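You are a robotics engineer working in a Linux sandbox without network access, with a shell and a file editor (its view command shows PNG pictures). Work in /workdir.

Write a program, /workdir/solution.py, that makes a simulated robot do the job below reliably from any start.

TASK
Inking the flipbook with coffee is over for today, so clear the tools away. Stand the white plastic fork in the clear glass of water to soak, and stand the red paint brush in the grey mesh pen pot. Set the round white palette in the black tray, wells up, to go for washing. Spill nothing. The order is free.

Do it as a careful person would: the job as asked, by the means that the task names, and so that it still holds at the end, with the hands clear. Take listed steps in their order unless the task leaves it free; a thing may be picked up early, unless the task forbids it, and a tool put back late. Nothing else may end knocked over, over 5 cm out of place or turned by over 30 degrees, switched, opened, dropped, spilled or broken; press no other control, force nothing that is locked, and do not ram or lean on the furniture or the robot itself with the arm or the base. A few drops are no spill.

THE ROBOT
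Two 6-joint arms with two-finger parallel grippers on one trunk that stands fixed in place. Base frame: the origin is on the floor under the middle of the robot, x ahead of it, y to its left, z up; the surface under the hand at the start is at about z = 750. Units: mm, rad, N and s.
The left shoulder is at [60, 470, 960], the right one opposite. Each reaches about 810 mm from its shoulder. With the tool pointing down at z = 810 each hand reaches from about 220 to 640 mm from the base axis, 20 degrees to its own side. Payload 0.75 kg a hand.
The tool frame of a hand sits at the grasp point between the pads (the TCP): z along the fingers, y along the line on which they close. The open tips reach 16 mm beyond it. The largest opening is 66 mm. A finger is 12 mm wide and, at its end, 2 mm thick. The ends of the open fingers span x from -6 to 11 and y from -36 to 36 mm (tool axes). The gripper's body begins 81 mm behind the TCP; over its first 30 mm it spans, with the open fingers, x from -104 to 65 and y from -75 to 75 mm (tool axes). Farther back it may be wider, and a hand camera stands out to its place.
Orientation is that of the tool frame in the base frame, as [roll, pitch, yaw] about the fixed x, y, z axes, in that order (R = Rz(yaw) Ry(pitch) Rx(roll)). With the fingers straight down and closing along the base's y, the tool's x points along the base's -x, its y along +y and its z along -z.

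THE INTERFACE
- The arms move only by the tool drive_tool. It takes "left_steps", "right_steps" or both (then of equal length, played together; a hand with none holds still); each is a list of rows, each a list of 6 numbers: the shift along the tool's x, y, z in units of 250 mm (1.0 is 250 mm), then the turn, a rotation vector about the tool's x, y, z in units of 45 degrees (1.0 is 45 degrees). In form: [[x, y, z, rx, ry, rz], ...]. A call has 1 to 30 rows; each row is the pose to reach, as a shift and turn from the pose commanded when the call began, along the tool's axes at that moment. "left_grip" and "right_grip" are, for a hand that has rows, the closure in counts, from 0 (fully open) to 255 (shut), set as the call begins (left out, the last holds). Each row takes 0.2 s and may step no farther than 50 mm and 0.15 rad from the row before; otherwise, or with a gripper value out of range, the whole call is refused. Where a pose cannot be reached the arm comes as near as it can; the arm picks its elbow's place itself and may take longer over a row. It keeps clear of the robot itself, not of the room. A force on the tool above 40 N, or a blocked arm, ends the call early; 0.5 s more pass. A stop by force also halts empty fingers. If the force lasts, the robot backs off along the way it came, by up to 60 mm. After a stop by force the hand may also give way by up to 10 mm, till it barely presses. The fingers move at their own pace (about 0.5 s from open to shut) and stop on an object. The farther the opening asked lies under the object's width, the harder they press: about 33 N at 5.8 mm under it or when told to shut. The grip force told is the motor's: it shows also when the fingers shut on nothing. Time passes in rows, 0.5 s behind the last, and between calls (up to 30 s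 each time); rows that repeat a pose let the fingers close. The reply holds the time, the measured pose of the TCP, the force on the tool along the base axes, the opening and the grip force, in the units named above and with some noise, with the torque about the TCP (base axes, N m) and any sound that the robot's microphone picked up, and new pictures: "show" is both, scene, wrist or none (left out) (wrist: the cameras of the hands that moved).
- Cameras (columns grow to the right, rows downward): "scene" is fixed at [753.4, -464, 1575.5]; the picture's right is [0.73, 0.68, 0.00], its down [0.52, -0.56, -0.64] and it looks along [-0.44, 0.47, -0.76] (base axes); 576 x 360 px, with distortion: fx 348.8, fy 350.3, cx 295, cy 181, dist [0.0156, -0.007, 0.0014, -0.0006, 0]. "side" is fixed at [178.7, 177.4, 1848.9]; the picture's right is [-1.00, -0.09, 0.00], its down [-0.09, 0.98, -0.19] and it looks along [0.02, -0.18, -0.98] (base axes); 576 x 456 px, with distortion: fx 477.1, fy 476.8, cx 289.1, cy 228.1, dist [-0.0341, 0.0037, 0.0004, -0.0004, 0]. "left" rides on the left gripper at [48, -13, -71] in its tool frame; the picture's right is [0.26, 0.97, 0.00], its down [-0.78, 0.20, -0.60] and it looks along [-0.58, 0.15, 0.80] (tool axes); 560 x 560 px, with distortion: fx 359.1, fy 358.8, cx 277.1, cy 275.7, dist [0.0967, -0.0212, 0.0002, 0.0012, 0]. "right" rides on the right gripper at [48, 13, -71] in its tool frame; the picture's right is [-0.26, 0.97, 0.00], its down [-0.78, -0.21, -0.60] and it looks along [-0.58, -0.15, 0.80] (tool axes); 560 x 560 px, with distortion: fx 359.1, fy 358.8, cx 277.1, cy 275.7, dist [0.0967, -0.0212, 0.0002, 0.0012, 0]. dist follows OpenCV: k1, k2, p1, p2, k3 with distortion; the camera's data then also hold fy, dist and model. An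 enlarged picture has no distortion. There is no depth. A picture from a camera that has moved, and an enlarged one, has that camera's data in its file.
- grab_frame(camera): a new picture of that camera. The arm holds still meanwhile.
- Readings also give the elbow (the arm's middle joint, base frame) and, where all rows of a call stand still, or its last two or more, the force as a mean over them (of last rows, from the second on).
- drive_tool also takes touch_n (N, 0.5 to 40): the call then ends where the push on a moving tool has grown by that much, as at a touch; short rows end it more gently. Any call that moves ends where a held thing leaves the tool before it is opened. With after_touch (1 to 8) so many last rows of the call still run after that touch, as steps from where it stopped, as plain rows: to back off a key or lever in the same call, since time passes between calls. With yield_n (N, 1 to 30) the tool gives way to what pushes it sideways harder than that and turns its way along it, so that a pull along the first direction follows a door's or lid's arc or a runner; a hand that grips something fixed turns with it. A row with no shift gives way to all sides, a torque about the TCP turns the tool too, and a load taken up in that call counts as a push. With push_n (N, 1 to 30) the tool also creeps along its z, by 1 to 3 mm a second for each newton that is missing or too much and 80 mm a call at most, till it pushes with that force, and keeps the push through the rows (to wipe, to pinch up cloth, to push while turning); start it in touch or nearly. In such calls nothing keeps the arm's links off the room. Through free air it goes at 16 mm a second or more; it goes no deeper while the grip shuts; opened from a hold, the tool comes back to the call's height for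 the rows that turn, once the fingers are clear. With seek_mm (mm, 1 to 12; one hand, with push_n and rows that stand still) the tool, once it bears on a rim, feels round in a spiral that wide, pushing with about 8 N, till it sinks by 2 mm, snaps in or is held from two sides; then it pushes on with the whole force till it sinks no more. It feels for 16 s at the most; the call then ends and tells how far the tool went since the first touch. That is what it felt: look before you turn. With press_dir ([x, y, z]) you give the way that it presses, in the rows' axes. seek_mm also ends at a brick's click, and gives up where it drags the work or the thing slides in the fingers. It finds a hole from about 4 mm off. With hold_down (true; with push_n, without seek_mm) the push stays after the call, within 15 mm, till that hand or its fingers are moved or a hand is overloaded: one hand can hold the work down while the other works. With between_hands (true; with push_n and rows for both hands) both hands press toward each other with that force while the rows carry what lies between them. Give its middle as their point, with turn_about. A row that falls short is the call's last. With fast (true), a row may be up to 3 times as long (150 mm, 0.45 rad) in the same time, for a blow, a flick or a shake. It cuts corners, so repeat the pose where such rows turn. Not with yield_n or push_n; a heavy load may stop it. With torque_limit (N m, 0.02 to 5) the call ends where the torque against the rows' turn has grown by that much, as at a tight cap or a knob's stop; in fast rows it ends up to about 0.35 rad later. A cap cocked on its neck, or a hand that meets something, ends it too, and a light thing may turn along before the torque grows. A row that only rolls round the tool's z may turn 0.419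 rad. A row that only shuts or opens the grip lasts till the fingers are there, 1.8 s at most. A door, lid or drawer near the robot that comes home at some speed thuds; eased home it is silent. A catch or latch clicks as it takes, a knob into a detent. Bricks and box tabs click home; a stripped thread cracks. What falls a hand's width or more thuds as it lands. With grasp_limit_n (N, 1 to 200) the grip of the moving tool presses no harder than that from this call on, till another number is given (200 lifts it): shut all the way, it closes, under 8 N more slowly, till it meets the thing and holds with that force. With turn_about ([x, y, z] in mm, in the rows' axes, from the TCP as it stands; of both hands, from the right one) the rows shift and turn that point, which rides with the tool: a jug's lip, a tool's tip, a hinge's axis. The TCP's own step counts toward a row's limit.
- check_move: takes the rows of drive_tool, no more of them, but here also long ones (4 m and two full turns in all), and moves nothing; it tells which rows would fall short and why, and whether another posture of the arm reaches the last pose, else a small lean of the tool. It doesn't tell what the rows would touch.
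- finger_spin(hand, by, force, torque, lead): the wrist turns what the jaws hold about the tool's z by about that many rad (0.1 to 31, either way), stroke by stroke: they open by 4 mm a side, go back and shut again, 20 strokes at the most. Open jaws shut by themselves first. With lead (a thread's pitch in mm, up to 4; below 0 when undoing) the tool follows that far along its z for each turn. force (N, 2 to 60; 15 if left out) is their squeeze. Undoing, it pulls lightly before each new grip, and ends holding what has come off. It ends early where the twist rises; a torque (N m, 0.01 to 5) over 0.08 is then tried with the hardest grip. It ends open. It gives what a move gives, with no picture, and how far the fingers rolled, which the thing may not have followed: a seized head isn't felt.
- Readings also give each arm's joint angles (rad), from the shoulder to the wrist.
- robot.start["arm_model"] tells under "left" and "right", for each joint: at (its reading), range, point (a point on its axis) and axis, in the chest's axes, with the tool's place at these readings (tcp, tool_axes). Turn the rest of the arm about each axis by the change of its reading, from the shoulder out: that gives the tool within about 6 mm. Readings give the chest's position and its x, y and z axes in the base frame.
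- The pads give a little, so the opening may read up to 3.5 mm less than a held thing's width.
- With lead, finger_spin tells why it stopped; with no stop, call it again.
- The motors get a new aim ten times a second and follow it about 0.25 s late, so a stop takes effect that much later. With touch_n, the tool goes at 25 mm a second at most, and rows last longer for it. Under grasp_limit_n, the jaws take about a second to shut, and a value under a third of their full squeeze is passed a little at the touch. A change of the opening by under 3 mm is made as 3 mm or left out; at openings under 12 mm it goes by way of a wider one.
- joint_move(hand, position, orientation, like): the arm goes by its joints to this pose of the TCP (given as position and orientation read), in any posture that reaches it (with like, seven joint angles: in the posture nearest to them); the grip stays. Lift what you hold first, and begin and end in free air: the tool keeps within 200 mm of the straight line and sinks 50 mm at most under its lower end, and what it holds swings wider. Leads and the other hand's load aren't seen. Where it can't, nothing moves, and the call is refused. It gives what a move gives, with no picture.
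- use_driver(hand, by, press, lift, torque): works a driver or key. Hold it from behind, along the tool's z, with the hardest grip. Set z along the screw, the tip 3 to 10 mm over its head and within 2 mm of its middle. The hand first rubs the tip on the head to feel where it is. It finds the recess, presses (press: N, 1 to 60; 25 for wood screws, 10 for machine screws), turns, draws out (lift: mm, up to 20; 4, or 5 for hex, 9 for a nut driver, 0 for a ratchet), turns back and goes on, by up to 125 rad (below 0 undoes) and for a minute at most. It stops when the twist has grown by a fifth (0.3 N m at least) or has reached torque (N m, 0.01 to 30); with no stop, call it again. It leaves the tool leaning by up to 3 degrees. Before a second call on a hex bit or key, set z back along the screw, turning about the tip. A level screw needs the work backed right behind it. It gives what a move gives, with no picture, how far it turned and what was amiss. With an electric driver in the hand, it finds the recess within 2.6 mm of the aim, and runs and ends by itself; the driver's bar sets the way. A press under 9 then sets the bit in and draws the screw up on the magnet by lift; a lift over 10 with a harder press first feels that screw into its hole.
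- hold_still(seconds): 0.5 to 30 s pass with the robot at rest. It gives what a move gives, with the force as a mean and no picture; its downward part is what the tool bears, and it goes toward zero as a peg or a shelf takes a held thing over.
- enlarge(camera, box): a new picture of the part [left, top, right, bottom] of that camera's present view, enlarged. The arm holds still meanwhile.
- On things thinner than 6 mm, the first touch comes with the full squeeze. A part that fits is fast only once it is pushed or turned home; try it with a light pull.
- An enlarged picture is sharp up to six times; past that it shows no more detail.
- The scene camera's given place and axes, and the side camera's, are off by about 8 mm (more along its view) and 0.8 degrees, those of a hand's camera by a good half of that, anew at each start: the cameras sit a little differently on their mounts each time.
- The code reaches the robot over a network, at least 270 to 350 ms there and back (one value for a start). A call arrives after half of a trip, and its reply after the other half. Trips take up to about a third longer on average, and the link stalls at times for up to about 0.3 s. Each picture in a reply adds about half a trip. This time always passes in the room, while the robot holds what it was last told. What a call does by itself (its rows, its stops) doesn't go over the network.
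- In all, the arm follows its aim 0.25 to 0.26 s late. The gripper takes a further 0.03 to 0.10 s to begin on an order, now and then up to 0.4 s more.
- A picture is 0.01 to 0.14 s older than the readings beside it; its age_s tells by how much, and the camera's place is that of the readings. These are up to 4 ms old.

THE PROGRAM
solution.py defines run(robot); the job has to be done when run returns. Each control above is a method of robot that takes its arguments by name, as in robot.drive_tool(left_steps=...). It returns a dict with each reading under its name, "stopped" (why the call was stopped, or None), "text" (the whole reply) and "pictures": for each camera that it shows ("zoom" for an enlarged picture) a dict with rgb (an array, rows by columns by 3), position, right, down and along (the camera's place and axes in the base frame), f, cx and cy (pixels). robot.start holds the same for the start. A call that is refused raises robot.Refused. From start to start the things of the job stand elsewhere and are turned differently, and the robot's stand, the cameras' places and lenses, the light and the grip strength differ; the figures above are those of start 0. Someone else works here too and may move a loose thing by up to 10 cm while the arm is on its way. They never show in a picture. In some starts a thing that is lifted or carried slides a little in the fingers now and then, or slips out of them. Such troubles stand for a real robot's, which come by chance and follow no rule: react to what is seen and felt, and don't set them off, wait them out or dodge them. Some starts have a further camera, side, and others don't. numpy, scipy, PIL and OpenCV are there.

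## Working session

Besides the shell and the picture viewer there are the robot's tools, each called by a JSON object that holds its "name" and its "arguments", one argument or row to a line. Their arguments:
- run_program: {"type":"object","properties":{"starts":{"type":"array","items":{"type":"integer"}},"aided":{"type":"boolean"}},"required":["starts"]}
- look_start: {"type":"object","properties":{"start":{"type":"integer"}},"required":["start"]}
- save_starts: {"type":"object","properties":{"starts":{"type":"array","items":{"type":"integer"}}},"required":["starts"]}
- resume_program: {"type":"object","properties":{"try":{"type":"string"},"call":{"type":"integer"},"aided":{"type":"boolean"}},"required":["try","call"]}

Start 0 reads:
time: 0.0
left_position: [345.9, 77.0, 1032.2]
left_orientation: [3.129, -0.009, 3.14]
left_ft_force: [-0.4, 1.2, 1.3]
left_ft_torque: [-0.01, 0.07, 0.0]
left_width: 65.9
left_grip_force: 0.1
left_joint angles: [0.942, 0.478, 0.0, 0.983, 0.0, 1.696, 0.939]
left_elbow: [172.0, 315.9, 1199.0]
right_position: [306.9, -178.1, 1115.2]
right_orientation: [-3.131, -0.005, 3.142]
right_ft_force: [-0.6, -0.8, 0.2]
right_ft_torque: [0.0, 0.05, 0.02]
right_width: 65.9
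right_grip_force: 0.0
right_joint angles: [0.869, 0.106, 0.0, 1.253, -0.002, 1.794, 0.869]
right_elbow: [119.1, -400.0, 1252.0]
chest position: [-0.0, -0.0, 960.1]
chest axes: [[1.0, -0.0002, 0.0], [0.0002, 1.0, 0.0], [0.0, 0.0, 1.0]]
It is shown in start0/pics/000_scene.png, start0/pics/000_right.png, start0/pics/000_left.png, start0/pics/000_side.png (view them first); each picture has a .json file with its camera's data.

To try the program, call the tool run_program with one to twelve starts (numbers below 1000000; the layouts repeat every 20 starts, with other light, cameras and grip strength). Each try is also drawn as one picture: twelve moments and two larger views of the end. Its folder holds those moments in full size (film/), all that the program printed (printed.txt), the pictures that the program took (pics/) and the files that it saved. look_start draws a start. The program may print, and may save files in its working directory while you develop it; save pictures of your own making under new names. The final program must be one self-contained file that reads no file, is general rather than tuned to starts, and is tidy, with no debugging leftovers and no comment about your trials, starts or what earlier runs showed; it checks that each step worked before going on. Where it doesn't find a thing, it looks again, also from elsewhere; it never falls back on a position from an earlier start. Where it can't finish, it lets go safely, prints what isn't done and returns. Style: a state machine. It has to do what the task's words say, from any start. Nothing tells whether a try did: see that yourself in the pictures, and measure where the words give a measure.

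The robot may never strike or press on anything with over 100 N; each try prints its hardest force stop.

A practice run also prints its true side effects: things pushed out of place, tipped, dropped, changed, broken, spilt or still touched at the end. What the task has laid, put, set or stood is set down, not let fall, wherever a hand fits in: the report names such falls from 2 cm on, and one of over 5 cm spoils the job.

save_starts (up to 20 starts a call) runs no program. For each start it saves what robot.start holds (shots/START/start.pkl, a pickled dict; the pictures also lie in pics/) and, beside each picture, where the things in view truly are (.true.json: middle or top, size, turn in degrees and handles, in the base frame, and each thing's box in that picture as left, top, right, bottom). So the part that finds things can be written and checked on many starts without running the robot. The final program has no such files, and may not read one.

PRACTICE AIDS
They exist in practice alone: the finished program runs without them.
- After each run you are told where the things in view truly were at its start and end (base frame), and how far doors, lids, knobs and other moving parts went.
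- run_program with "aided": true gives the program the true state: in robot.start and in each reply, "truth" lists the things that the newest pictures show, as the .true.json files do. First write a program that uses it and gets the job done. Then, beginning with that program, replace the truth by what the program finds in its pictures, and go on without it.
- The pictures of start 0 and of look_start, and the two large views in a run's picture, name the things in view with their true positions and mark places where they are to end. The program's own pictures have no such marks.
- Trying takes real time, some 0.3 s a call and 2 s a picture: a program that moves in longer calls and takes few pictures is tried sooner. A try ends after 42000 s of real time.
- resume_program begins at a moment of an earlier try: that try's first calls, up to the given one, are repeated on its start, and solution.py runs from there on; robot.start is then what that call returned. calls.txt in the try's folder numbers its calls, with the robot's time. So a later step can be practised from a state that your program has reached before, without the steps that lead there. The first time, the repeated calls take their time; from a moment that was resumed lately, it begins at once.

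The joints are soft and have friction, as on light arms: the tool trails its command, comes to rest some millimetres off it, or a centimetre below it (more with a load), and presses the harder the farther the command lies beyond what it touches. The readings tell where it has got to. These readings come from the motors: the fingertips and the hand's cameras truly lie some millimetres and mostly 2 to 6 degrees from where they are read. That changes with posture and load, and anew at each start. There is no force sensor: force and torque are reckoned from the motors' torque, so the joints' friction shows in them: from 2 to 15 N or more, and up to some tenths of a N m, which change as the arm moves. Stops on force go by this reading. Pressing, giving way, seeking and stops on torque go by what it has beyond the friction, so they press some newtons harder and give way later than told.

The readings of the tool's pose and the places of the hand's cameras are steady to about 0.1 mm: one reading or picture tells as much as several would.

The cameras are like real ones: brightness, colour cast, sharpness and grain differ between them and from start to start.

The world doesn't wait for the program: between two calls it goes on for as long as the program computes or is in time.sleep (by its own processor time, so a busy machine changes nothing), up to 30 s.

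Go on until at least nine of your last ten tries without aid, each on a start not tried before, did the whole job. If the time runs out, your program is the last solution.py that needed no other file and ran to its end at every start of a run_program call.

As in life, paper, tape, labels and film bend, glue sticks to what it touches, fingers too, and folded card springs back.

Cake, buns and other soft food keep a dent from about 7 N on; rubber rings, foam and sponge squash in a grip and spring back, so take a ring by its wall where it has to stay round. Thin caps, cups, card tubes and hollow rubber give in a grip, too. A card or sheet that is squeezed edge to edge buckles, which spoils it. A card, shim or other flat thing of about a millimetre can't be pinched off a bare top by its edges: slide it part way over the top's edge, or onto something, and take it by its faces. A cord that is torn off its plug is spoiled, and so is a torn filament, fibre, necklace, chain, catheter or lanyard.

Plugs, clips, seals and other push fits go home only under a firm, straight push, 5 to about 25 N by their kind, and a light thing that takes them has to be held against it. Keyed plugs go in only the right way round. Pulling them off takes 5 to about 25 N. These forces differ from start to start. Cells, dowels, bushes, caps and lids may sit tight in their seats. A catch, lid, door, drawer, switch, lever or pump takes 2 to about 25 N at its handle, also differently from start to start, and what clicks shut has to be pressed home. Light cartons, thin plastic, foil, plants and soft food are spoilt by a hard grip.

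```bash
cd /workdir; ls -laR . | head -50; for f in start0/pics/*.json; do echo $f; cat $f; echo; done; nproc; free -g; python3 -V; pip list 2>/dev/null
```

```text
.:
total 16
drwxr-xr-x  4 agent agent 4096 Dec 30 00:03 .
drwxr-xr-x 22 root  root  4096 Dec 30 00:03 ..
drwxr-xr-x  2 agent agent 4096 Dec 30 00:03 pics
drwxr-xr-x  3 agent agent 4096 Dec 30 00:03 start0

./pics:
total 8
drwxr-xr-x 2 agent agent 4096 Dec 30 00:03 .
drwxr-xr-x 4 agent agent 4096 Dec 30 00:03 ..

./start0:
total 12
drwxr-xr-x 3 agent agent 4096 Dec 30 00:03 .
drwxr-xr-x 4 agent agent 4096 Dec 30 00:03 ..
drwxr-xr-x 2 agent agent 4096 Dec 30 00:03 pics

./start0/pics:
total 1492
drwxr-xr-x 2 agent agent   4096 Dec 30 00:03 .
drwxr-xr-x 3 agent agent   4096 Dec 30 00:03 ..
-rw-r--r-- 1 agent agent    273 Jan  1  1970 000_left.json
-rw-r--r-- 1 agent agent 416904 Jan  1  1970 000_left.png
-rw-r--r-- 1 agent agent    274 Jan  1  1970 000_right.json
-rw-r--r-- 1 agent agent 379144 Jan  1  1970 000_right.png
-rw-r--r-- 1 agent agent    274 Jan  1  1970 000_scene.json
-rw-r--r-- 1 agent agent 350089 Jan  1  1970 000_scene.png
-rw-r--r-- 1 agent agent    276 Jan  1  1970 000_side.json
-rw-r--r-- 1 agent agent 348315 Jan  1  1970 000_side.png
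start0/pics/000_left.json
{"position": [298.1, 63.5, 1102.7], "right": [-0.2527, 0.9674, 0.0145], "down": [0.7807, 0.1951, 0.5936], "along": [0.5715, 0.1613, -0.8046], "f": 359.1, "cx": 277.1, "cy": 275.7, "fy": 358.8, "dist": [0.0967, -0.0212, 0.0002, 0.0012, 0], "model": "radial", "age_s": 0.025}
start0/pics/000_right.json
{"position": [258.1, -162.9, 1186.5], "right": [0.2573, 0.9663, -0.011], "down": [0.7782, -0.2006, 0.595], "along": [0.5728, -0.1616, -0.8037], "f": 359.1, "cx": 277.1, "cy": 275.7, "fy": 358.8, "dist": [0.0967, -0.0212, 0.0002, 0.0012, 0], "model": "radial", "age_s": 0.03}
start0/pics/000_scene.json
{"position": [753.4, -464.0, 1575.5], "right": [0.7286, 0.6849, 0.0], "down": [0.5239, -0.5573, -0.6441], "along": [-0.4412, 0.4693, -0.7649], "f": 348.8, "cx": 295.0, "cy": 181.0, "fy": 350.3, "dist": [0.0156, -0.007, 0.0014, -0.0006, 0], "model": "radial", "age_s": 0.033}
start0/pics/000_side.json
{"position": [178.7, 177.4, 1848.9], "right": [-0.9956, -0.0938, 0.0], "down": [-0.0922, 0.9783, -0.1856], "along": [0.0174, -0.1848, -0.9826], "f": 477.1, "cx": 289.1, "cy": 228.1, "fy": 476.8, "dist": [-0.0341, 0.0037, 0.0004, -0.0004, 0], "model": "radial", "age_s": 0.033}
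2
               total        used        free      shared  buff/cache   available
Mem:               3           0           3           0           0           3
Swap:              0           0           0
Python 3.13.15
```

View /workdir/start0/pics/000_scene.png

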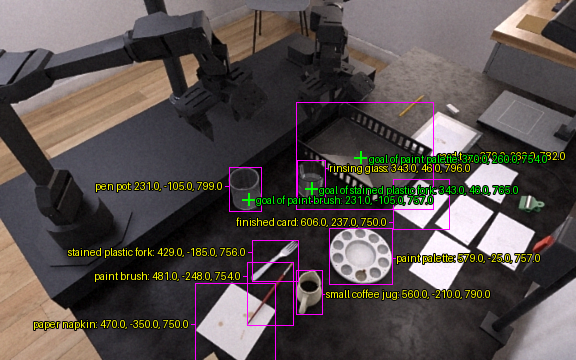

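View /workdir/start0/pics/000_right.png

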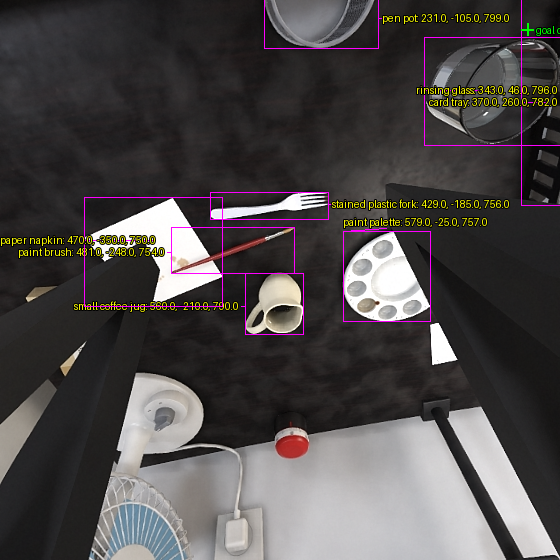

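View /workdir/start0/pics/000_left.png

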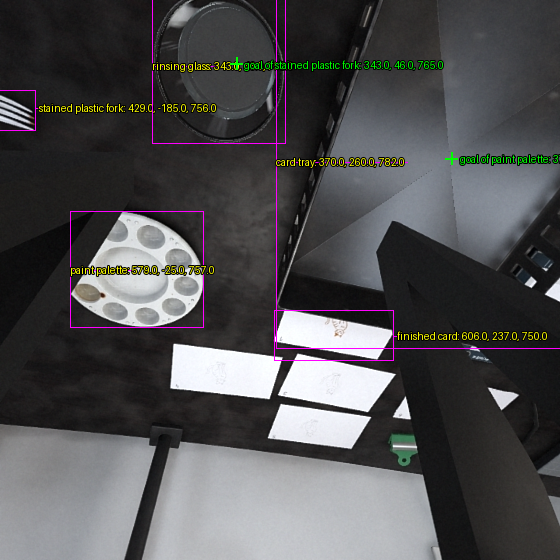

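View /workdir/start0/pics/000_side.png

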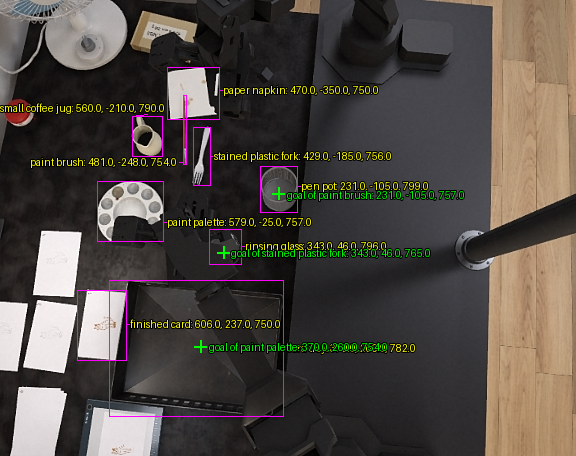

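{"name": "save_starts", "arguments": {
  "starts": [0,1,2,3,4,5,6,7,8,9,10,11,12,13,14,15,16,17,18,19]
}}

```text
shots/0: start.pkl, pics/000_scene.true.json, pics/000_right.true.json, pics/000_left.true.json, pics/000_side.true.json
shots/1: start.pkl, pics/000_scene.true.json, pics/000_right.true.json, pics/000_left.true.json, pics/000_side.true.json
shots/2: start.pkl, pics/000_scene.true.json, pics/000_right.true.json, pics/000_left.true.json, pics/000_side.true.json
shots/3: start.pkl, pics/000_scene.true.json, pics/000_right.true.json, pics/000_left.true.json, pics/000_side.true.json
shots/4: start.pkl, pics/000_scene.true.json, pics/000_right.true.json, pics/000_left.true.json, pics/000_side.true.json
shots/5: start.pkl, pics/000_scene.true.json, pics/000_right.true.json, pics/000_left.true.json, pics/000_side.true.json
shots/6: start.pkl, pics/000_scene.true.json, pics/000_right.true.json, pics/000_left.true.json, pics/000_side.true.json
shots/7: start.pkl, pics/000_scene.true.json, pics/000_right.true.json, pics/000_left.true.json, pics/000_side.true.json
shots/8: start.pkl, pics/000_scene.true.json, pics/000_right.true.json, pics/000_left.true.json, pics/000_side.true.json
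shots/9: start.pkl, pics/000_scene.true.json, pics/000_right.true.json, pics/000_left.true.json, pics/000_side.true.json
shots/10: start.pkl, pics/000_scene.true.json, pics/000_right.true.json, pics/000_left.true.json, pics/000_side.true.json
shots/11: start.pkl, pics/000_scene.true.json, pics/000_right.true.json, pics/000_left.true.json, pics/000_side.true.json
shots/12: start.pkl, pics/000_scene.true.json, pics/000_right.true.json, pics/000_left.true.json, pics/000_side.true.json
shots/13: start.pkl, pics/000_scene.true.json, pics/000_right.true.json, pics/000_left.true.json, pics/000_side.true.json
shots/14: start.pkl, pics/000_scene.true.json, pics/000_right.true.json, pics/000_left.true.json, pics/000_side.true.json
shots/15: start.pkl, pics/000_scene.true.json, pics/000_right.true.json, pics/000_left.true.json, pics/000_side.true.json
shots/16: start.pkl, pics/000_scene.true.json, pics/000_right.true.json, pics/000_left.true.json, pics/000_side.true.json
shots/17: start.pkl, pics/000_scene.true.json, pics/000_right.true.json, pics/000_left.true.json, pics/000_side.true.json
shots/18: start.pkl, pics/000_scene.true.json, pics/000_right.true.json, pics/000_left.true.json, pics/000_side.true.json
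shots/19: start.pkl, pics/000_scene.true.json, pics/000_right.true.json, pics/000_left.true.json, pics/000_side.true.json
```

```bash
cd /workdir; ls -R shots/0 shots/1 | head -60; cat shots/0/pics/000_scene.true.json; echo; python3 -c "
import pickle,numpy as np
d=pickle.load(open('shots/0/start.pkl','rb'))
for k,v in d.items():
    if k=='pictures':
        for c,p in v.items(): print(c,{a:(b.shape if a=='rgb' else b) for a,b in p.items()})
    else: print(k,':',v)
import cv2,scipy,PIL;print(cv2.__version__,scipy.__version__,np.__version__,PIL.__version__)
"; for i in $(seq 0 19); do ls shots/$i/pics | grep -c png; done | tr '\n' ' '
```

```text
shots/0:
pics
start.pkl

shots/0/pics:
000_left.json
000_left.png
000_left.true.json
000_right.json
000_right.png
000_right.true.json
000_scene.json
000_scene.png
000_scene.true.json
000_side.json
000_side.png
000_side.true.json

shots/1:
pics
start.pkl

shots/1/pics:
000_left.json
000_left.png
000_left.true.json
000_right.json
000_right.png
000_right.true.json
000_scene.json
000_scene.png
000_scene.true.json
000_side.json
000_side.png
000_side.true.json
{"time_s": 0.0, "things": [{"name": "stained plastic fork", "centre": [429.0, -185.0, 756.0], "size": [152.0, 22.0, 12.0], "yaw": -94.0, "tilt": 0, "foot_top_z": [750.0, 762.0], "box": [252, 240, 298, 281]}, {"name": "rinsing glass", "centre": [343.0, 46.0, 796.0], "size": [80.0, 78.0, 92.0], "yaw": -55.0, "tilt": 0, "foot_top_z": [750.0, 842.0], "box": [297, 160, 325, 201]}, {"name": "paint palette", "centre": [579.0, -25.0, 757.0], "size": [159.0, 159.0, 14.0], "yaw": 91.0, "tilt": 0, "foot_top_z": [750.0, 764.0], "box": [329, 228, 392, 284]}, {"name": "card tray", "top": [370.0, 260.0, 754.0], "size": [240.0, 330.0], "yaw": -90.0}, {"name": "paint brush", "centre": [481.0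, -248.0, 754.0], "size": [185.0, 7.0, 7.0], "yaw": -81.0, "tilt": 0, "foot_top_z": [749.0, 758.0], "box": [247, 262, 293, 325]}, {"name": "pen pot", "centre": [231.0, -105.0, 799.0], "size": [80.0, 80.0, 98.0], "yaw": -78.0, "tilt": 0, "foot_top_z": [750.0, 848.0], "box": [229, 167, 261, 211]}, {"name": "card tray", "centre": [370.0, 260.0, 782.0], "size": [255.0, 345.0, 65.0], "yaw": -90.0, "tilt": 0, "foot_top_z": [750.0, 815.0], "box": [296, 102, 433, 209]}, {"name": "finished card", "centre": [606.0, 237.0, 750.0], "corners": [[655.0, 161.0, 750.0], [653.0, 314.0, 750.0], [557.0, 313.0, 750.0], [558.0, 161.0, 750.0]], "top_z": 750.0, "own_corners": [[557.0, 313.0, 750.0], [558.0, 161.0, 750.0], [655.0, 161.0, 750.0], [653.0, 314.0, 750.0]], "lies_open": 1.0, "box": [393, 179, 449, 229]}, {"name": "small coffee jug", "centre": [560.0, -210.0, 790.0], "size": [92.0, 60.0, 80.0], "yaw": -65.0, "tilt": 0, "foot_top_z": [750.0, 830.0], "handles": [[578.0, -249.0, 801.0]], "box": [296, 270, 322, 314]}, {"name": "paper napkin", "centre": [470.0, -350.0, 750.0], "corners": [[547.0, -400.0, 751.0], [520.0, -273.0, 751.0], [393.0, -300.0, 750.0], [420.0, -427.0, 750.0]], "top_z": 751.0, "own_corners": [[393.0, -300.0, 750.0], [420.0, -427.0, 750.0], [547.0, -400.0, 751.0], [520.0, -273.0, 751.0]], "lies_open": 1.0, "box": [195, 283, 275, 364]}]}
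stopped : None
text : time: 0.0
left_position: [345.9, 77.0, 1032.2]
left_orientation: [3.129, -0.009, 3.14]
left_ft_force: [-0.4, 1.2, 1.3]
left_ft_torque: [-0.01, 0.07, 0.0]
left_width: 65.9
left_grip_force: 0.1
left_joint angles: [0.942, 0.478, 0.0, 0.983, 0.0, 1.696, 0.939]
left_elbow: [172.0, 315.9, 1199.0]
right_position: [306.9, -178.1, 1115.2]
right_orientation: [-3.131, -0.005, 3.142]
right_ft_force: [-0.6, -0.8, 0.2]
right_ft_torque: [0.0, 0.05, 0.02]
right_width: 65.9
right_grip_force: 0.0
right_joint angles: [0.869, 0.106, 0.0, 1.253, -0.002, 1.794, 0.869]
right_elbow: [119.1, -400.0, 1252.0]
chest position: [-0.0, -0.0, 960.1]
chest axes: [[1.0, -0.0002, 0.0], [0.0002, 1.0, 0.0], [0.0, 0.0, 1.0]]
time : 0.0
left_position : [345.9, 77.0, 1032.2]
left_orientation : [3.129, -0.009, 3.14]
left_ft_force : [-0.4, 1.2, 1.3]
left_ft_torque : [-0.01, 0.07, 0.0]
left_width : 65.9
left_grip_force : 0.1
left_joint angles : [0.942, 0.478, 0.0, 0.983, 0.0, 1.696, 0.939]
left_elbow : [172.0, 315.9, 1199.0]
right_position : [306.9, -178.1, 1115.2]
right_orientation : [-3.131, -0.005, 3.142]
right_ft_force : [-0.6, -0.8, 0.2]
right_ft_torque : [0.0, 0.05, 0.02]
right_width : 65.9
right_grip_force : 0.0
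right_joint angles : [0.869, 0.106, 0.0, 1.253, -0.002, 1.794, 0.869]
right_elbow : [119.1, -400.0, 1252.0]
chest position : [-0.0, -0.0, 960.1]
chest axes : [[1.0, -0.0002, 0.0], [0.0002, 1.0, 0.0], [0.0, 0.0, 1.0]]
scene {'position': array([ 753.4, -464. , 1575.5]), 'right': array([0.7286, 0.6849, 0.    ]), 'down': array([ 0.5239, -0.5573, -0.6441]), 'along': array([-0.4412,  0.4693, -0.7649]), 'f': 348.8, 'cx': 295.0, 'cy': 181.0, 'fy': 350.3, 'dist': array([ 0.0156, -0.007 ,  0.0014, -0.0006,  0.    ]), 'model': 'radial', 'age_s': 0.033, 'rgb': (360, 576, 3)}
right {'position': array([ 258.1, -162.9, 1186.5]), 'right': array([ 0.2573,  0.9663, -0.011 ]), 'down': array([ 0.7782, -0.2006,  0.595 ]), 'along': array([ 0.5728, -0.1616, -0.8037]), 'f': 359.1, 'cx': 277.1, 'cy': 275.7, 'fy': 358.8, 'dist': array([ 0.0967, -0.0212,  0.0002,  0.0012,  0.    ]), 'model': 'radial', 'age_s': 0.03, 'rgb': (560, 560, 3)}
left {'position': array([ 298.1,   63.5, 1102.7]), 'right': array([-0.2527,  0.9674,  0.0145]), 'down': array([0.7807, 0.1951, 0.5936]), 'along': array([ 0.5715,  0.1613, -0.8046]), 'f': 359.1, 'cx': 277.1, 'cy': 275.7, 'fy': 358.8, 'dist': array([ 0.0967, -0.0212,  0.0002,  0.0012,  0.    ]), 'model': 'radial', 'age_s': 0.025, 'rgb': (560, 560, 3)}
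side {'position': array([ 178.7,  177.4, 1848.9]), 'right': array([-0.9956, -0.0938,  0.    ]), 'down': array([-0.0922,  0.9783, -0.1856]), 'along': array([ 0.0174, -0.1848, -0.9826]), 'f': 477.1, 'cx': 289.1, 'cy': 228.1, 'fy': 476.8, 'dist': array([-0.0341,  0.0037,  0.0004, -0.0004,  0.    ]), 'model': 'radial', 'age_s': 0.033, 'rgb': (456, 576, 3)}
arm_model : {'left': {'at': [0.94178, 0.47805, 0.0, 0.98245, 0.0, 1.69629, 0.93899], 'range': [[-3.05433, 3.05433], [-1.81514, 1.22173], [0.0, 0.0], [0.03491, 3.10669], [-3.05433, 3.05433], [-1.8326, 2.19911], [-3.05433, 3.05433]], 'point': [[60.0, 470.0, -48.1], [60.0, 470.0, 0.0], [60.0, 470.0, 0.0], [172.3, 315.6, 239.0], [289.3, 154.9, 261.0], [347.7, 74.5, 272.0], [346.8, 75.8, 167.2]], 'axis': [[0.0, 0.0, -1.0], [0.8086, 0.5883, 0.0], [0.0, 0.0, 0.0], [0.8086, 0.5883, 0.0], [-0.5848, 0.8037, -0.11], [0.8086, 0.5883, 0.0], [0.009, -0.0123, 0.9999]], 'slides': [False, False, False, False, False, False, False], 'tcp': [346.0, 77.0, 72.2], 'tool_axes': [[-1.0, 0.002, 0.0082], [0.0021, 0.9999, 0.0123], [-0.0082, 0.0123, -0.9999]]}, 'right': {'at': [0.86987, 0.10681, 0.0, 1.25297, -0.00175, 1.79385, 0.86865], 'range': [[-3.05433, 3.05433], [-1.81514, 1.22173], [0.0, 0.0], [0.03491, 3.10669], [-3.05433, 3.05433], [-1.8326, 2.19911], [-3.05433, 3.05433]], 'point': [[60.0, -470.0, -48.0], [60.0, -470.0, 0.0], [60.0, -470.0, 0.0], [118.8, -400.3, 291.9], [244.9, -250.9, 333.9], [308.0, -176.1, 354.8], [307.3, -177.2, 250.1]], 'axis': [[0.0, 0.0, 1.0], [-0.7642, 0.6449, 0.0], [0.0, 0.0, 0.0], [-0.7642, 0.6449, 0.0], [0.6306, 0.7473, 0.2095], [-0.764, 0.6452, -0.0017], [-0.0064, -0.0103, -0.9999]], 'slides': [False, False, False, False, False, False, False], 'tcp': [306.8, -178.2, 155.1], 'tool_axes': [[-1.0, -0.0001, 0.0056], [-0.0001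, 0.9999, -0.0103], [-0.0056, -0.0103, -0.9999]]}}
4.12.0 1.16.1 2.3.5 12.3.0
4 4 4 4 4 4 4 4 4 4 4 4 4 4 4 4 4 4 4 4 
```

```bash
cd /workdir; mkdir -p dev; cat > dev/tab.py <<'E'
import json,pickle,sys,glob
for s in map(int,sys.argv[1:]):
    d=pickle.load(open(f'shots/{s}/start.pkl','rb'))
    th={}
    for f in glob.glob(f'shots/{s}/pics/*.true.json'):
        for t in json.load(open(f))['things']:
            if 'centre' in t: th[t['name']]=t
    print('== start',s,list(d['pictures']),'L',d['left_position'],'R',d['right_position'],'chest',d['chest position'],'scene',d['pictures']['scene']['position'], 'side',d['pictures'].get('side',{}).get('position'))
    for n,t in sorted(th.items()):
        print('   ',n,t['centre'],t.get('size'),t.get('yaw'),t.get('tilt'),t.get('foot_top_z'))
E
python3 dev/tab.py $(seq 0 19)
```

```text
== start 0 ['scene', 'right', 'left', 'side'] L [345.9, 77.0, 1032.2] R [306.9, -178.1, 1115.2] chest [-0.0, -0.0, 960.1] scene [ 753.4 -464.  1575.5] side [ 178.7  177.4 1848.9]
    card tray [370.0, 260.0, 782.0] [255.0, 345.0, 65.0] -90.0 0 [750.0, 815.0]
    finished card [606.0, 237.0, 750.0] None None None None
    paint brush [481.0, -248.0, 754.0] [185.0, 7.0, 7.0] -81.0 0 [749.0, 758.0]
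    paint palette [579.0, -25.0, 757.0] [159.0, 159.0, 14.0] 91.0 0 [750.0, 764.0]
    paper napkin [470.0, -350.0, 750.0] None None None None
    pen pot [231.0, -105.0, 799.0] [80.0, 80.0, 98.0] -78.0 0 [750.0, 848.0]
    rinsing glass [343.0, 46.0, 796.0] [80.0, 78.0, 92.0] -55.0 0 [750.0, 842.0]
    small coffee jug [560.0, -210.0, 790.0] [92.0, 60.0, 80.0] -65.0 0 [750.0, 830.0]
    stained plastic fork [429.0, -185.0, 756.0] [152.0, 22.0, 12.0] -94.0 0 [750.0, 762.0]
== start 1 ['scene', 'right', 'left', 'side'] L [341.0, 96.2, 1033.6] R [383.2, -254.0, 1059.3] chest [0.0, 0.1, 960.0] scene [ 779.5 -527.7 1554.6] side [ 806.9   98.8 2124.9]
    card tray [370.0, 160.0, 782.0] [255.0, 345.0, 65.0] -90.0 0 [750.0, 815.0]
    finished card [606.0, 137.0, 750.0] None None None None
    half-inked card [520.0, 400.0, 759.0] None None None None
    light pad power key [603.0, 317.0, 759.0] None None None None
    paint brush [598.0, -201.0, 753.0] [185.0, 7.0, 7.0] 0.0 1 [748.0, 759.0]
    paint palette [590.0, -55.0, 757.0] [159.0, 159.0, 14.0] -90.0 0 [750.0, 764.0]
    paper napkin [470.0, -450.0, 750.0] None None None None
    pen pot [259.0, -245.0, 799.0] [80.0, 80.0, 98.0] -77.0 0 [750.0, 848.0]
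    rinsing glass [339.0, -135.0, 796.0] [80.0, 78.0, 92.0] -80.0 0 [750.0, 842.0]
    small coffee jug [560.0, -310.0, 790.0] [92.0, 60.0, 80.0] -65.0 0 [750.0, 830.0]
    stained plastic fork [445.0, -107.0, 756.0] [152.0, 22.0, 12.0] 101.0 0 [750.0, 762.0]
== start 2 ['scene', 'right', 'left', 'side'] L [297.3, 193.7, 1119.8] R [332.7, -122.2, 1033.4] chest [-0.0, -0.1, 960.0] scene [ 615.4 -695.8 1414.9] side [ 516.8 -127.3 2216.7]
    card tray [420.0, 310.0, 782.0] [255.0, 345.0, 65.0] -90.0 0 [750.0, 815.0]
    paint brush [450.0, -30.0, 753.0] [185.0, 7.0, 7.0] 89.0 1 [748.0, 759.0]
    paint palette [640.0, 96.0, 757.0] [159.0, 159.0, 14.0] -90.0 0 [750.0, 764.0]
    paper napkin [520.0, -300.0, 750.0] None None None None
    pen pot [325.0, -212.0, 799.0] [80.0, 80.0, 98.0] -149.0 0 [750.0, 848.0]
    rinsing glass [327.0, 90.0, 796.0] [80.0, 78.0, 92.0] 170.0 0 [750.0, 842.0]
    small coffee jug [610.0, -160.0, 790.0] [92.0, 60.0, 80.0] -65.0 0 [750.0, 830.0]
    stained plastic fork [492.0, 63.0, 756.0] [152.0, 22.0, 12.0] 91.0 0 [750.0, 762.0]
== start 3 ['scene', 'right', 'left', 'side'] L [343.7, 86.0, 1033.0] R [313.6, -163.9, 1067.0] chest [-0.0, -0.0, 960.0] scene [ 757.6 -416.8 1628.4] side [ 548.6 -177.6 2173. ]
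    card tray [370.0, 260.0, 782.0] [255.0, 345.0, 65.0] -90.0 0 [750.0, 815.0]
    finished card [606.0, 237.0, 750.0] None None None None
    paint brush [445.0, -263.0, 754.0] [185.0, 7.0, 7.0] -114.0 0 [749.0, 758.0]
    paint palette [590.0, 46.0, 757.0] [159.0, 159.0, 14.0] -90.0 0 [750.0, 764.0]
    paper napkin [470.0, -350.0, 750.0] None None None None
    pen pot [290.0, -240.0, 799.0] [80.0, 80.0, 98.0] -93.0 0 [750.0, 848.0]
    rinsing glass [420.0, 62.0, 796.0] [80.0, 78.0, 92.0] 14.0 0 [750.0, 842.0]
    small coffee jug [560.0, -210.0, 790.0] [92.0, 60.0, 80.0] -65.0 0 [750.0, 830.0]
    stained plastic fork [428.0, -76.0, 756.0] [152.0, 22.0, 12.0] -96.0 0 [750.0, 762.0]
== start 4 ['scene', 'right', 'left', 'side'] L [349.7, 53.6, 1033.0] R [326.7, -260.8, 1087.2] chest [-0.1, 0.1, 960.1] scene [-265.6 -411.  1446.9] side [ 679.9  -65.9 1755.9]
    card tray [370.0, 210.0, 782.0] [255.0, 345.0, 65.0] -90.0 0 [750.0, 815.0]
    finished card [606.0, 187.0, 750.0] None None None None
    paint brush [470.0, -263.0, 753.0] [185.0, 7.0, 7.0] -90.0 1 [749.0, 758.0]
    paint palette [553.0, -57.0, 757.0] [159.0, 159.0, 14.0] -77.0 0 [750.0, 764.0]
    paper napkin [470.0, -400.0, 750.0] None None None None
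    pen pot [261.0, -216.0, 799.0] [80.0, 80.0, 98.0] 118.0 0 [750.0, 848.0]
    rinsing glass [327.0, -38.0, 796.0] [80.0, 78.0, 92.0] 36.0 0 [750.0, 842.0]
    small coffee jug [560.0, -260.0, 790.0] [92.0, 60.0, 80.0] -65.0 0 [750.0, 830.0]
    stained plastic fork [430.0, -126.0, 756.0] [152.0, 22.0, 12.0] -90.0 0 [750.0, 762.0]
== start 5 ['scene', 'right', 'left', 'side'] L [354.1, 358.5, 1111.9] R [351.0, -46.7, 1032.7] chest [-0.1, 0.2, 960.1] scene [ 111.4  864.4 1493.7] side [ 366.6   13.7 2217.1]
    card tray [420.0, 410.0, 782.0] [255.0, 345.0, 65.0] -90.0 0 [750.0, 815.0]
    paint brush [491.0, -110.0, 754.0] [185.0, 7.0, 7.0] -63.0 0 [749.0, 758.0]
    paint palette [624.0, 172.0, 757.0] [159.0, 159.0, 14.0] 82.0 0 [750.0, 764.0]
    paper napkin [520.0, -200.0, 750.0] None None None None
    pen pot [259.0, -32.0, 799.0] [80.0, 80.0, 98.0] 171.0 0 [750.0, 848.0]
    rinsing glass [341.0, 173.0, 796.0] [80.0, 78.0, 92.0] -121.0 0 [750.0, 842.0]
    small coffee jug [610.0, -60.0, 790.0] [92.0, 60.0, 80.0] -65.0 0 [750.0, 830.0]
    stained plastic fork [480.0, 187.0, 756.0] [152.0, 22.0, 12.0] 110.0 0 [750.0, 762.0]
== start 6 ['scene', 'right', 'left', 'side'] L [430.3, 331.3, 1062.9] R [339.7, -97.0, 1032.8] chest [0.0, 0.0, 960.0] scene [ 867.  -416.  1448.2] side [ 248.4  316.7 1819.1]
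    card tray [420.0, 310.0, 782.0] [255.0, 345.0, 65.0] -90.0 0 [750.0, 815.0]
    finished card [656.0, 287.0, 750.0] None None None None
    half-inked card [570.0, 550.0, 759.0] None None None None
    light pad [575.0, 570.0, 754.0] [240.0, 175.0, 9.0] -90.0 0 [750.0, 759.0]
    light pad power key [653.0, 467.0, 759.0] None None None None
    paint brush [453.0, -104.0, 753.0] [185.0, 7.0, 7.0] -102.0 1 [748.0, 759.0]
    paint palette [634.0, 79.0, 757.0] [159.0, 159.0, 14.0] -82.0 0 [750.0, 764.0]
    paper napkin [520.0, -300.0, 750.0] None None None None
    pen pot [238.0, -35.0, 799.0] [80.0, 80.0, 98.0] -170.0 0 [750.0, 848.0]
    pencil [400.0, 662.0, 754.0] [175.0, 8.0, 7.0] -90.0 0 [750.0, 757.0]
    rinsing glass [234.0, 107.0, 796.0] [80.0, 78.0, 92.0] 107.0 0 [750.0, 842.0]
    small coffee jug [610.0, -160.0, 790.0] [92.0, 60.0, 80.0] -65.0 0 [750.0, 830.0]
    stained plastic fork [505.0, 40.0, 756.0] [152.0, 22.0, 12.0] -86.0 0 [750.0, 762.0]
== start 7 ['scene', 'right', 'left', 'side'] L [332.6, 122.3, 1034.0] R [304.8, -181.0, 1113.0] chest [0.0, 0.1, 959.9] scene [ 718.3  437.4 1645.4] side [ 768.9   72.7 2125.5]
    card tray [370.0, 260.0, 782.0] [255.0, 345.0, 65.0] -90.0 0 [750.0, 815.0]
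    finished card [606.0, 237.0, 750.0] None None None None
    paint brush [422.0, -270.0, 754.0] [185.0, 7.0, 7.0] -83.0 0 [749.0, 758.0]
    paint palette [566.0, -34.0, 757.0] [159.0, 159.0, 14.0] -164.0 0 [750.0, 764.0]
    paper napkin [470.0, -350.0, 750.0] None None None None
    pen pot [264.0, -168.0, 799.0] [80.0, 80.0, 98.0] 80.0 0 [750.0, 848.0]
    rinsing glass [293.0, -52.0, 796.0] [80.0, 78.0, 92.0] -131.0 0 [750.0, 842.0]
    small coffee jug [560.0, -210.0, 790.0] [92.0, 60.0, 80.0] -65.0 0 [750.0, 830.0]
    stained plastic fork [395.0, -7.0, 756.0] [152.0, 22.0, 12.0] -95.0 0 [750.0, 762.0]
== start 8 ['scene', 'right', 'left', 'side'] L [278.1, 82.5, 1078.9] R [268.7, -109.4, 1077.4] chest [-0.1, -0.1, 960.0] scene [-179.6 -443.2 1389.5] side [ 524.5  103.7 1798.9]
    card tray [370.0, 260.0, 782.0] [255.0, 345.0, 65.0] -90.0 0 [750.0, 815.0]
    paint brush [393.0, -239.0, 753.0] [185.0, 7.0, 7.0] 172.0 1 [748.0, 759.0]
    paint palette [579.0, 25.0, 757.0] [159.0, 159.0, 14.0] 99.0 0 [750.0, 764.0]
    pen pot [371.0, -146.0, 799.0] [80.0, 80.0, 98.0] 107.0 0 [750.0, 848.0]
    rinsing glass [295.0, 30.0, 796.0] [80.0, 78.0, 92.0] -130.0 0 [750.0, 842.0]
    small coffee jug [560.0, -210.0, 790.0] [92.0, 60.0, 80.0] -65.0 0 [750.0, 830.0]
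    stained plastic fork [446.0, 8.0, 756.0] [152.0, 22.0, 12.0] 101.0 0 [750.0, 762.0]
== start 9 ['scene', 'right', 'left', 'side'] L [280.4, 74.1, 1062.8] R [366.9, -200.7, 1034.2] chest [0.0, 0.0, 960.1] scene [ 729.1  636.3 1466. ] side [ 516.1 -115.6 1833.2]
    card tray [370.0, 260.0, 782.0] [255.0, 345.0, 65.0] -90.0 0 [750.0, 815.0]
    paint brush [440.0, -276.0, 754.0] [185.0, 7.0, 7.0] -127.0 0 [749.0, 758.0]
    paint palette [549.0, 15.0, 757.0] [159.0, 159.0, 14.0] 89.0 0 [750.0, 764.0]
    paper napkin [470.0, -350.0, 750.0] None None None None
    pen pot [250.0, -194.0, 799.0] [80.0, 80.0, 98.0] -61.0 0 [750.0, 848.0]
    rinsing glass [333.0, 10.0, 796.0] [80.0, 78.0, 92.0] -71.0 0 [750.0, 842.0]
    small coffee jug [560.0, -210.0, 790.0] [92.0, 60.0, 80.0] -65.0 0 [750.0, 830.0]
    stained plastic fork [425.0, 33.0, 756.0] [152.0, 22.0, 12.0] 93.0 0 [750.0, 762.0]
    wrapped pack of cards [560.0, -490.0, 762.0] [153.0, 97.0, 24.0] -10.0 0 [750.0, 774.0]
== start 10 ['scene', 'right', 'left', 'side'] L [338.7, 103.8, 1033.6] R [283.5, -212.8, 1135.3] chest [0.0, -0.0, 959.7] scene [ 828.6 -515.6 1519.3] side [ 516.6   39.2 1825.3]
    card tray [420.0, 210.0, 782.0] [255.0, 345.0, 65.0] -90.0 0 [750.0, 815.0]
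    finished card [656.0, 187.0, 750.0] None None None None
    paint brush [508.0, -282.0, 753.0] [185.0, 7.0, 7.0] -89.0 1 [749.0, 758.0]
    paint palette [621.0, -91.0, 757.0] [159.0, 159.0, 14.0] -92.0 0 [750.0, 764.0]
    pen pot [272.0, -264.0, 799.0] [80.0, 80.0, 98.0] 141.0 0 [750.0, 848.0]
    rinsing glass [387.0, -30.0, 796.0] [80.0, 78.0, 92.0] -53.0 0 [750.0, 842.0]
    stained plastic fork [490.0, -34.0, 756.0] [152.0, 22.0, 12.0] 79.0 0 [750.0, 762.0]
== start 11 ['scene', 'right', 'left', 'side'] L [272.3, 100.9, 1082.5] R [260.9, -127.0, 1109.0] chest [0.1, 0.0, 959.6] scene [ 796.4 -117.3 1661.6] side [ 605.7  324.2 2111.2]
    card tray [370.0, 260.0, 782.0] [255.0, 345.0, 65.0] -90.0 0 [750.0, 815.0]
    paint brush [566.0, -76.0, 753.0] [185.0, 7.0, 7.0] 8.0 1 [748.0, 759.0]
    paint palette [590.0, 46.0, 757.0] [159.0, 159.0, 14.0] -90.0 0 [750.0, 764.0]
    pen pot [320.0, -187.0, 799.0] [80.0, 80.0, 98.0] 121.0 0 [750.0, 848.0]
    rinsing glass [258.0, -65.0, 796.0] [80.0, 78.0, 92.0] -6.0 0 [750.0, 842.0]
    small coffee jug [560.0, -210.0, 790.0] [92.0, 60.0, 80.0] -65.0 0 [750.0, 830.0]
    stained plastic fork [391.0, 34.0, 756.0] [152.0, 22.0, 12.0] 89.0 0 [750.0, 762.0]
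== start 12 ['scene', 'right', 'left', 'side'] L [351.1, 48.3, 1032.6] R [307.9, -175.1, 1105.4] chest [-0.2, 0.2, 960.1] scene [ 551.4 -707.1 1474.6] side [ 649.2   25.2 1782.7]
    card tray [420.0, 210.0, 782.0] [255.0, 345.0, 65.0] -90.0 0 [750.0, 815.0]
    finished card [656.0, 187.0, 750.0] None None None None
    paint brush [440.0, -297.0, 753.0] [185.0, 7.0, 7.0] -72.0 1 [749.0, 758.0]
    paint palette [605.0, -53.0, 757.0] [159.0, 159.0, 14.0] 20.0 0 [750.0, 764.0]
    pen pot [232.0, -213.0, 799.0] [80.0, 80.0, 98.0] -60.0 0 [750.0, 848.0]
    rinsing glass [294.0, -48.0, 796.0] [80.0, 78.0, 92.0] -39.0 0 [750.0, 842.0]
    small coffee jug [610.0, -260.0, 790.0] [92.0, 60.0, 80.0] -65.0 0 [750.0, 830.0]
    stained plastic fork [445.0, -70.0, 756.0] [152.0, 22.0, 12.0] -94.0 0 [750.0, 762.0]
== start 13 ['scene', 'right', 'left', 'side'] L [282.7, 63.6, 1065.5] R [415.6, -252.5, 1033.5] chest [0.2, -0.1, 960.0] scene [ 833.  -123.9 1664.6] side [ 302.3  109.8 1848.9]
    card tray [370.0, 210.0, 782.0] [255.0, 345.0, 65.0] -90.0 0 [750.0, 815.0]
    desk fan vanes [753.0, -508.0, 1015.0] None None None None
    paint brush [389.0, -246.0, 753.0] [185.0, 7.0, 7.0] 180.0 1 [748.0, 759.0]
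    paint palette [597.0, -33.0, 757.0] [159.0, 159.0, 14.0] -92.0 0 [750.0, 764.0]
    paper napkin [470.0, -400.0, 750.0] None None None None
    pen pot [225.0, -198.0, 799.0] [80.0, 80.0, 98.0] -16.0 0 [750.0, 848.0]
    rinsing glass [302.0, -68.0, 796.0] [80.0, 78.0, 92.0] 163.0 0 [750.0, 842.0]
    small coffee jug [560.0, -260.0, 790.0] [92.0, 60.0, 80.0] -65.0 0 [750.0, 830.0]
    stained plastic fork [431.0, -28.0, 756.0] [152.0, 22.0, 12.0] 121.0 0 [750.0, 762.0]
    wrapped pack of cards [560.0, -540.0, 762.0] [153.0, 97.0, 24.0] -10.0 0 [750.0, 774.0]
== start 14 ['scene', 'right', 'left', 'side'] L [275.2, 92.7, 1061.9] R [353.5, -223.7, 1070.3] chest [-0.0, -0.1, 959.9] scene [-194.5 -449.1 1464.7] side [ 619.4  203.6 1752.5]
    card tray [370.0, 210.0, 782.0] [255.0, 345.0, 65.0] -90.0 0 [750.0, 815.0]
    paint brush [479.0, -240.0, 753.0] [185.0, 7.0, 7.0] -97.0 1 [748.0, 759.0]
    paint palette [573.0, -37.0, 757.0] [159.0, 159.0, 14.0] -97.0 0 [750.0, 764.0]
    paper napkin [470.0, -400.0, 750.0] None None None None
    pen pot [298.0, -202.0, 799.0] [80.0, 80.0, 98.0] -73.0 0 [750.0, 848.0]
    rinsing glass [270.0, -62.0, 796.0] [80.0, 78.0, 92.0] 13.0 0 [750.0, 842.0]
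    small coffee jug [560.0, -260.0, 790.0] [92.0, 60.0, 80.0] -65.0 0 [750.0, 830.0]
    stained plastic fork [381.0, -45.0, 756.0] [152.0, 22.0, 12.0] -85.0 0 [750.0, 762.0]
== start 15 ['scene', 'right', 'left', 'side'] L [316.0, 160.5, 1062.2] R [342.1, -92.9, 1032.8] chest [-0.1, 0.0, 960.0] scene [ 806.5 -293.2 1634.6] side [ 440.8  186.6 2209.1]
    card tray [370.0, 310.0, 782.0] [255.0, 345.0, 65.0] -90.0 0 [750.0, 815.0]
    finished card [606.0, 287.0, 750.0] None None None None
    paint brush [382.0, -159.0, 753.0] [185.0, 7.0, 7.0] -102.0 1 [748.0, 759.0]
    paint palette [592.0, 65.0, 757.0] [159.0, 159.0, 14.0] 81.0 0 [750.0, 764.0]
    paper napkin [470.0, -300.0, 750.0] None None None None
    pen pot [266.0, -173.0, 799.0] [80.0, 80.0, 98.0] -149.0 0 [750.0, 848.0]
    rinsing glass [246.0, 89.0, 796.0] [80.0, 78.0, 92.0] 102.0 0 [750.0, 842.0]
    small coffee jug [560.0, -160.0, 790.0] [92.0, 60.0, 80.0] -65.0 0 [750.0, 830.0]
    stained plastic fork [404.0, 79.0, 756.0] [152.0, 22.0, 12.0] -142.0 0 [750.0, 762.0]
== start 16 ['scene', 'right', 'left', 'side'] L [351.1, 227.7, 1034.1] R [341.4, -94.3, 1032.8] chest [0.1, -0.1, 960.0] scene [ 307.6 -999.9 1614.3] side [ 552.1  272.8 1806.4]
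    card tray [420.0, 310.0, 782.0] [255.0, 345.0, 65.0] -90.0 0 [750.0, 815.0]
    finished card [656.0, 287.0, 750.0] None None None None
    paint brush [438.0, -235.0, 753.0] [185.0, 7.0, 7.0] -128.0 1 [748.0, 759.0]
    paint palette [606.0, 53.0, 757.0] [159.0, 159.0, 14.0] -86.0 0 [750.0, 764.0]
    paper napkin [520.0, -300.0, 750.0] None None None None
    pen pot [349.0, -64.0, 799.0] [80.0, 80.0, 98.0] -159.0 0 [750.0, 848.0]
    rinsing glass [234.0, 92.0, 796.0] [80.0, 78.0, 92.0] 162.0 0 [750.0, 842.0]
    small coffee jug [610.0, -160.0, 790.0] [92.0, 60.0, 80.0] -65.0 0 [750.0, 830.0]
    stained plastic fork [447.0, 79.0, 756.0] [152.0, 22.0, 12.0] -96.0 0 [750.0, 762.0]
== start 17 ['scene', 'right', 'left', 'side'] L [289.5, 17.0, 1054.2] R [335.7, -394.6, 1153.5] chest [0.0, 0.1, 960.1] scene [ 813.7  452.4 1473.5] side [ 616.2 -265.7 1785.8]
    card tray [420.0, 110.0, 782.0] [255.0, 345.0, 65.0] -90.0 0 [750.0, 815.0]
    paint brush [516.0, -331.0, 753.0] [185.0, 7.0, 7.0] -91.0 1 [748.0, 759.0]
    paint palette [617.0, -197.0, 757.0] [159.0, 159.0, 14.0] -91.0 0 [750.0, 764.0]
    pen pot [242.0, -337.0, 799.0] [80.0, 80.0, 98.0] -129.0 0 [750.0, 848.0]
    rinsing glass [278.0, -108.0, 796.0] [80.0, 78.0, 92.0] -20.0 0 [750.0, 842.0]
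    stained plastic fork [463.0, -311.0, 756.0] [152.0, 22.0, 12.0] -92.0 0 [750.0, 762.0]
== start 18 ['scene', 'right', 'left', 'side'] L [356.9, 218.6, 1034.7] R [285.2, -53.4, 1091.0] chest [0.1, 0.1, 960.2] scene [ 514.4 -526.8 1551. ] side [ 570.1  226.3 1888.2]
    card tray [420.0, 410.0, 782.0] [255.0, 345.0, 65.0] -90.0 0 [750.0, 815.0]
    finished card [656.0, 387.0, 750.0] None None None None
    paint brush [431.0, -93.0, 753.0] [185.0, 7.0, 7.0] 174.0 1 [748.0, 759.0]
    paint palette [640.0, 195.0, 757.0] [159.0, 159.0, 14.0] -90.0 0 [750.0, 764.0]
    paper napkin [520.0, -200.0, 750.0] None None None None
    pen pot [279.0, -82.0, 799.0] [80.0, 80.0, 98.0] 170.0 0 [750.0, 848.0]
    rinsing glass [390.0, 72.0, 796.0] [80.0, 78.0, 92.0] -92.0 0 [750.0, 842.0]
    small coffee jug [610.0, -60.0, 790.0] [92.0, 60.0, 80.0] -65.0 0 [750.0, 830.0]
    stained plastic fork [495.0, 27.0, 756.0] [152.0, 22.0, 12.0] -58.0 0 [750.0, 762.0]
== start 19 ['scene', 'right', 'left', 'side'] L [274.7, 93.0, 1080.3] R [361.5, -209.3, 1034.3] chest [-0.1, -0.1, 960.0] scene [ 231.8 1072.1 1595. ] side [ 780.2  219.  2074.3]
    card tray [370.0, 260.0, 782.0] [255.0, 345.0, 65.0] -90.0 0 [750.0, 815.0]
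    paint brush [400.0, -183.0, 753.0] [185.0, 7.0, 7.0] -91.0 1 [748.0, 759.0]
    paint palette [590.0, 45.0, 757.0] [159.0, 159.0, 14.0] -90.0 0 [750.0, 764.0]
    paper napkin [470.0, -350.0, 750.0] None None None None
    pen pot [265.0, -127.0, 799.0] [80.0, 80.0, 98.0] -83.0 0 [750.0, 848.0]
    rinsing glass [345.0, 64.0, 796.0] [80.0, 78.0, 92.0] 85.0 0 [750.0, 842.0]
    small coffee jug [560.0, -210.0, 790.0] [92.0, 60.0, 80.0] -65.0 0 [750.0, 830.0]
    stained plastic fork [468.0, -147.0, 756.0] [152.0, 22.0, 12.0] -93.0 0 [750.0, 762.0]
    wrapped pack of cards [560.0, -490.0, 762.0] [153.0, 97.0, 24.0] -10.0 0 [750.0, 774.0]
```

```bash
cd /workdir; cat > dev/mont.py <<'E'
import pickle,sys,numpy as np,cv2
cam=sys.argv[1]; out=sys.argv[2]; cols=int(sys.argv[3]); ss=list(map(int,sys.argv[4:]))
ims=[]
for s in ss:
    d=pickle.load(open(f'shots/{s}/start.pkl','rb'))
    if cam not in d['pictures']: continue
    im=np.ascontiguousarray(d['pictures'][cam]['rgb'][:,:,::-1])
    cv2.putText(im,str(s),(5,20),0,0.7,(0,255,0),2)
    ims.append(im)
H=max(i.shape[0] for i in ims);W=max(i.shape[1] for i in ims)
rows=(len(ims)+cols-1)//cols
M=np.zeros((H*rows,W*cols,3),np.uint8)
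for k,im in enumerate(ims):
    M[k//cols*H:k//cols*H+im.shape[0],k%cols*W:k%cols*W+im.shape[1]]=im
cv2.imwrite(out,M)
E
python3 dev/mont.py scene dev/m1.png 3 0 1 2 3 4 5 6 7 8 9 10 11; python3 dev/mont.py scene dev/m2.png 3 12 13 14 15 16 17 18 19;  python3 dev/mont.py side dev/m3.png 3 0 1 2 3 4 5 6 7 8
```

```text
(no output)
```

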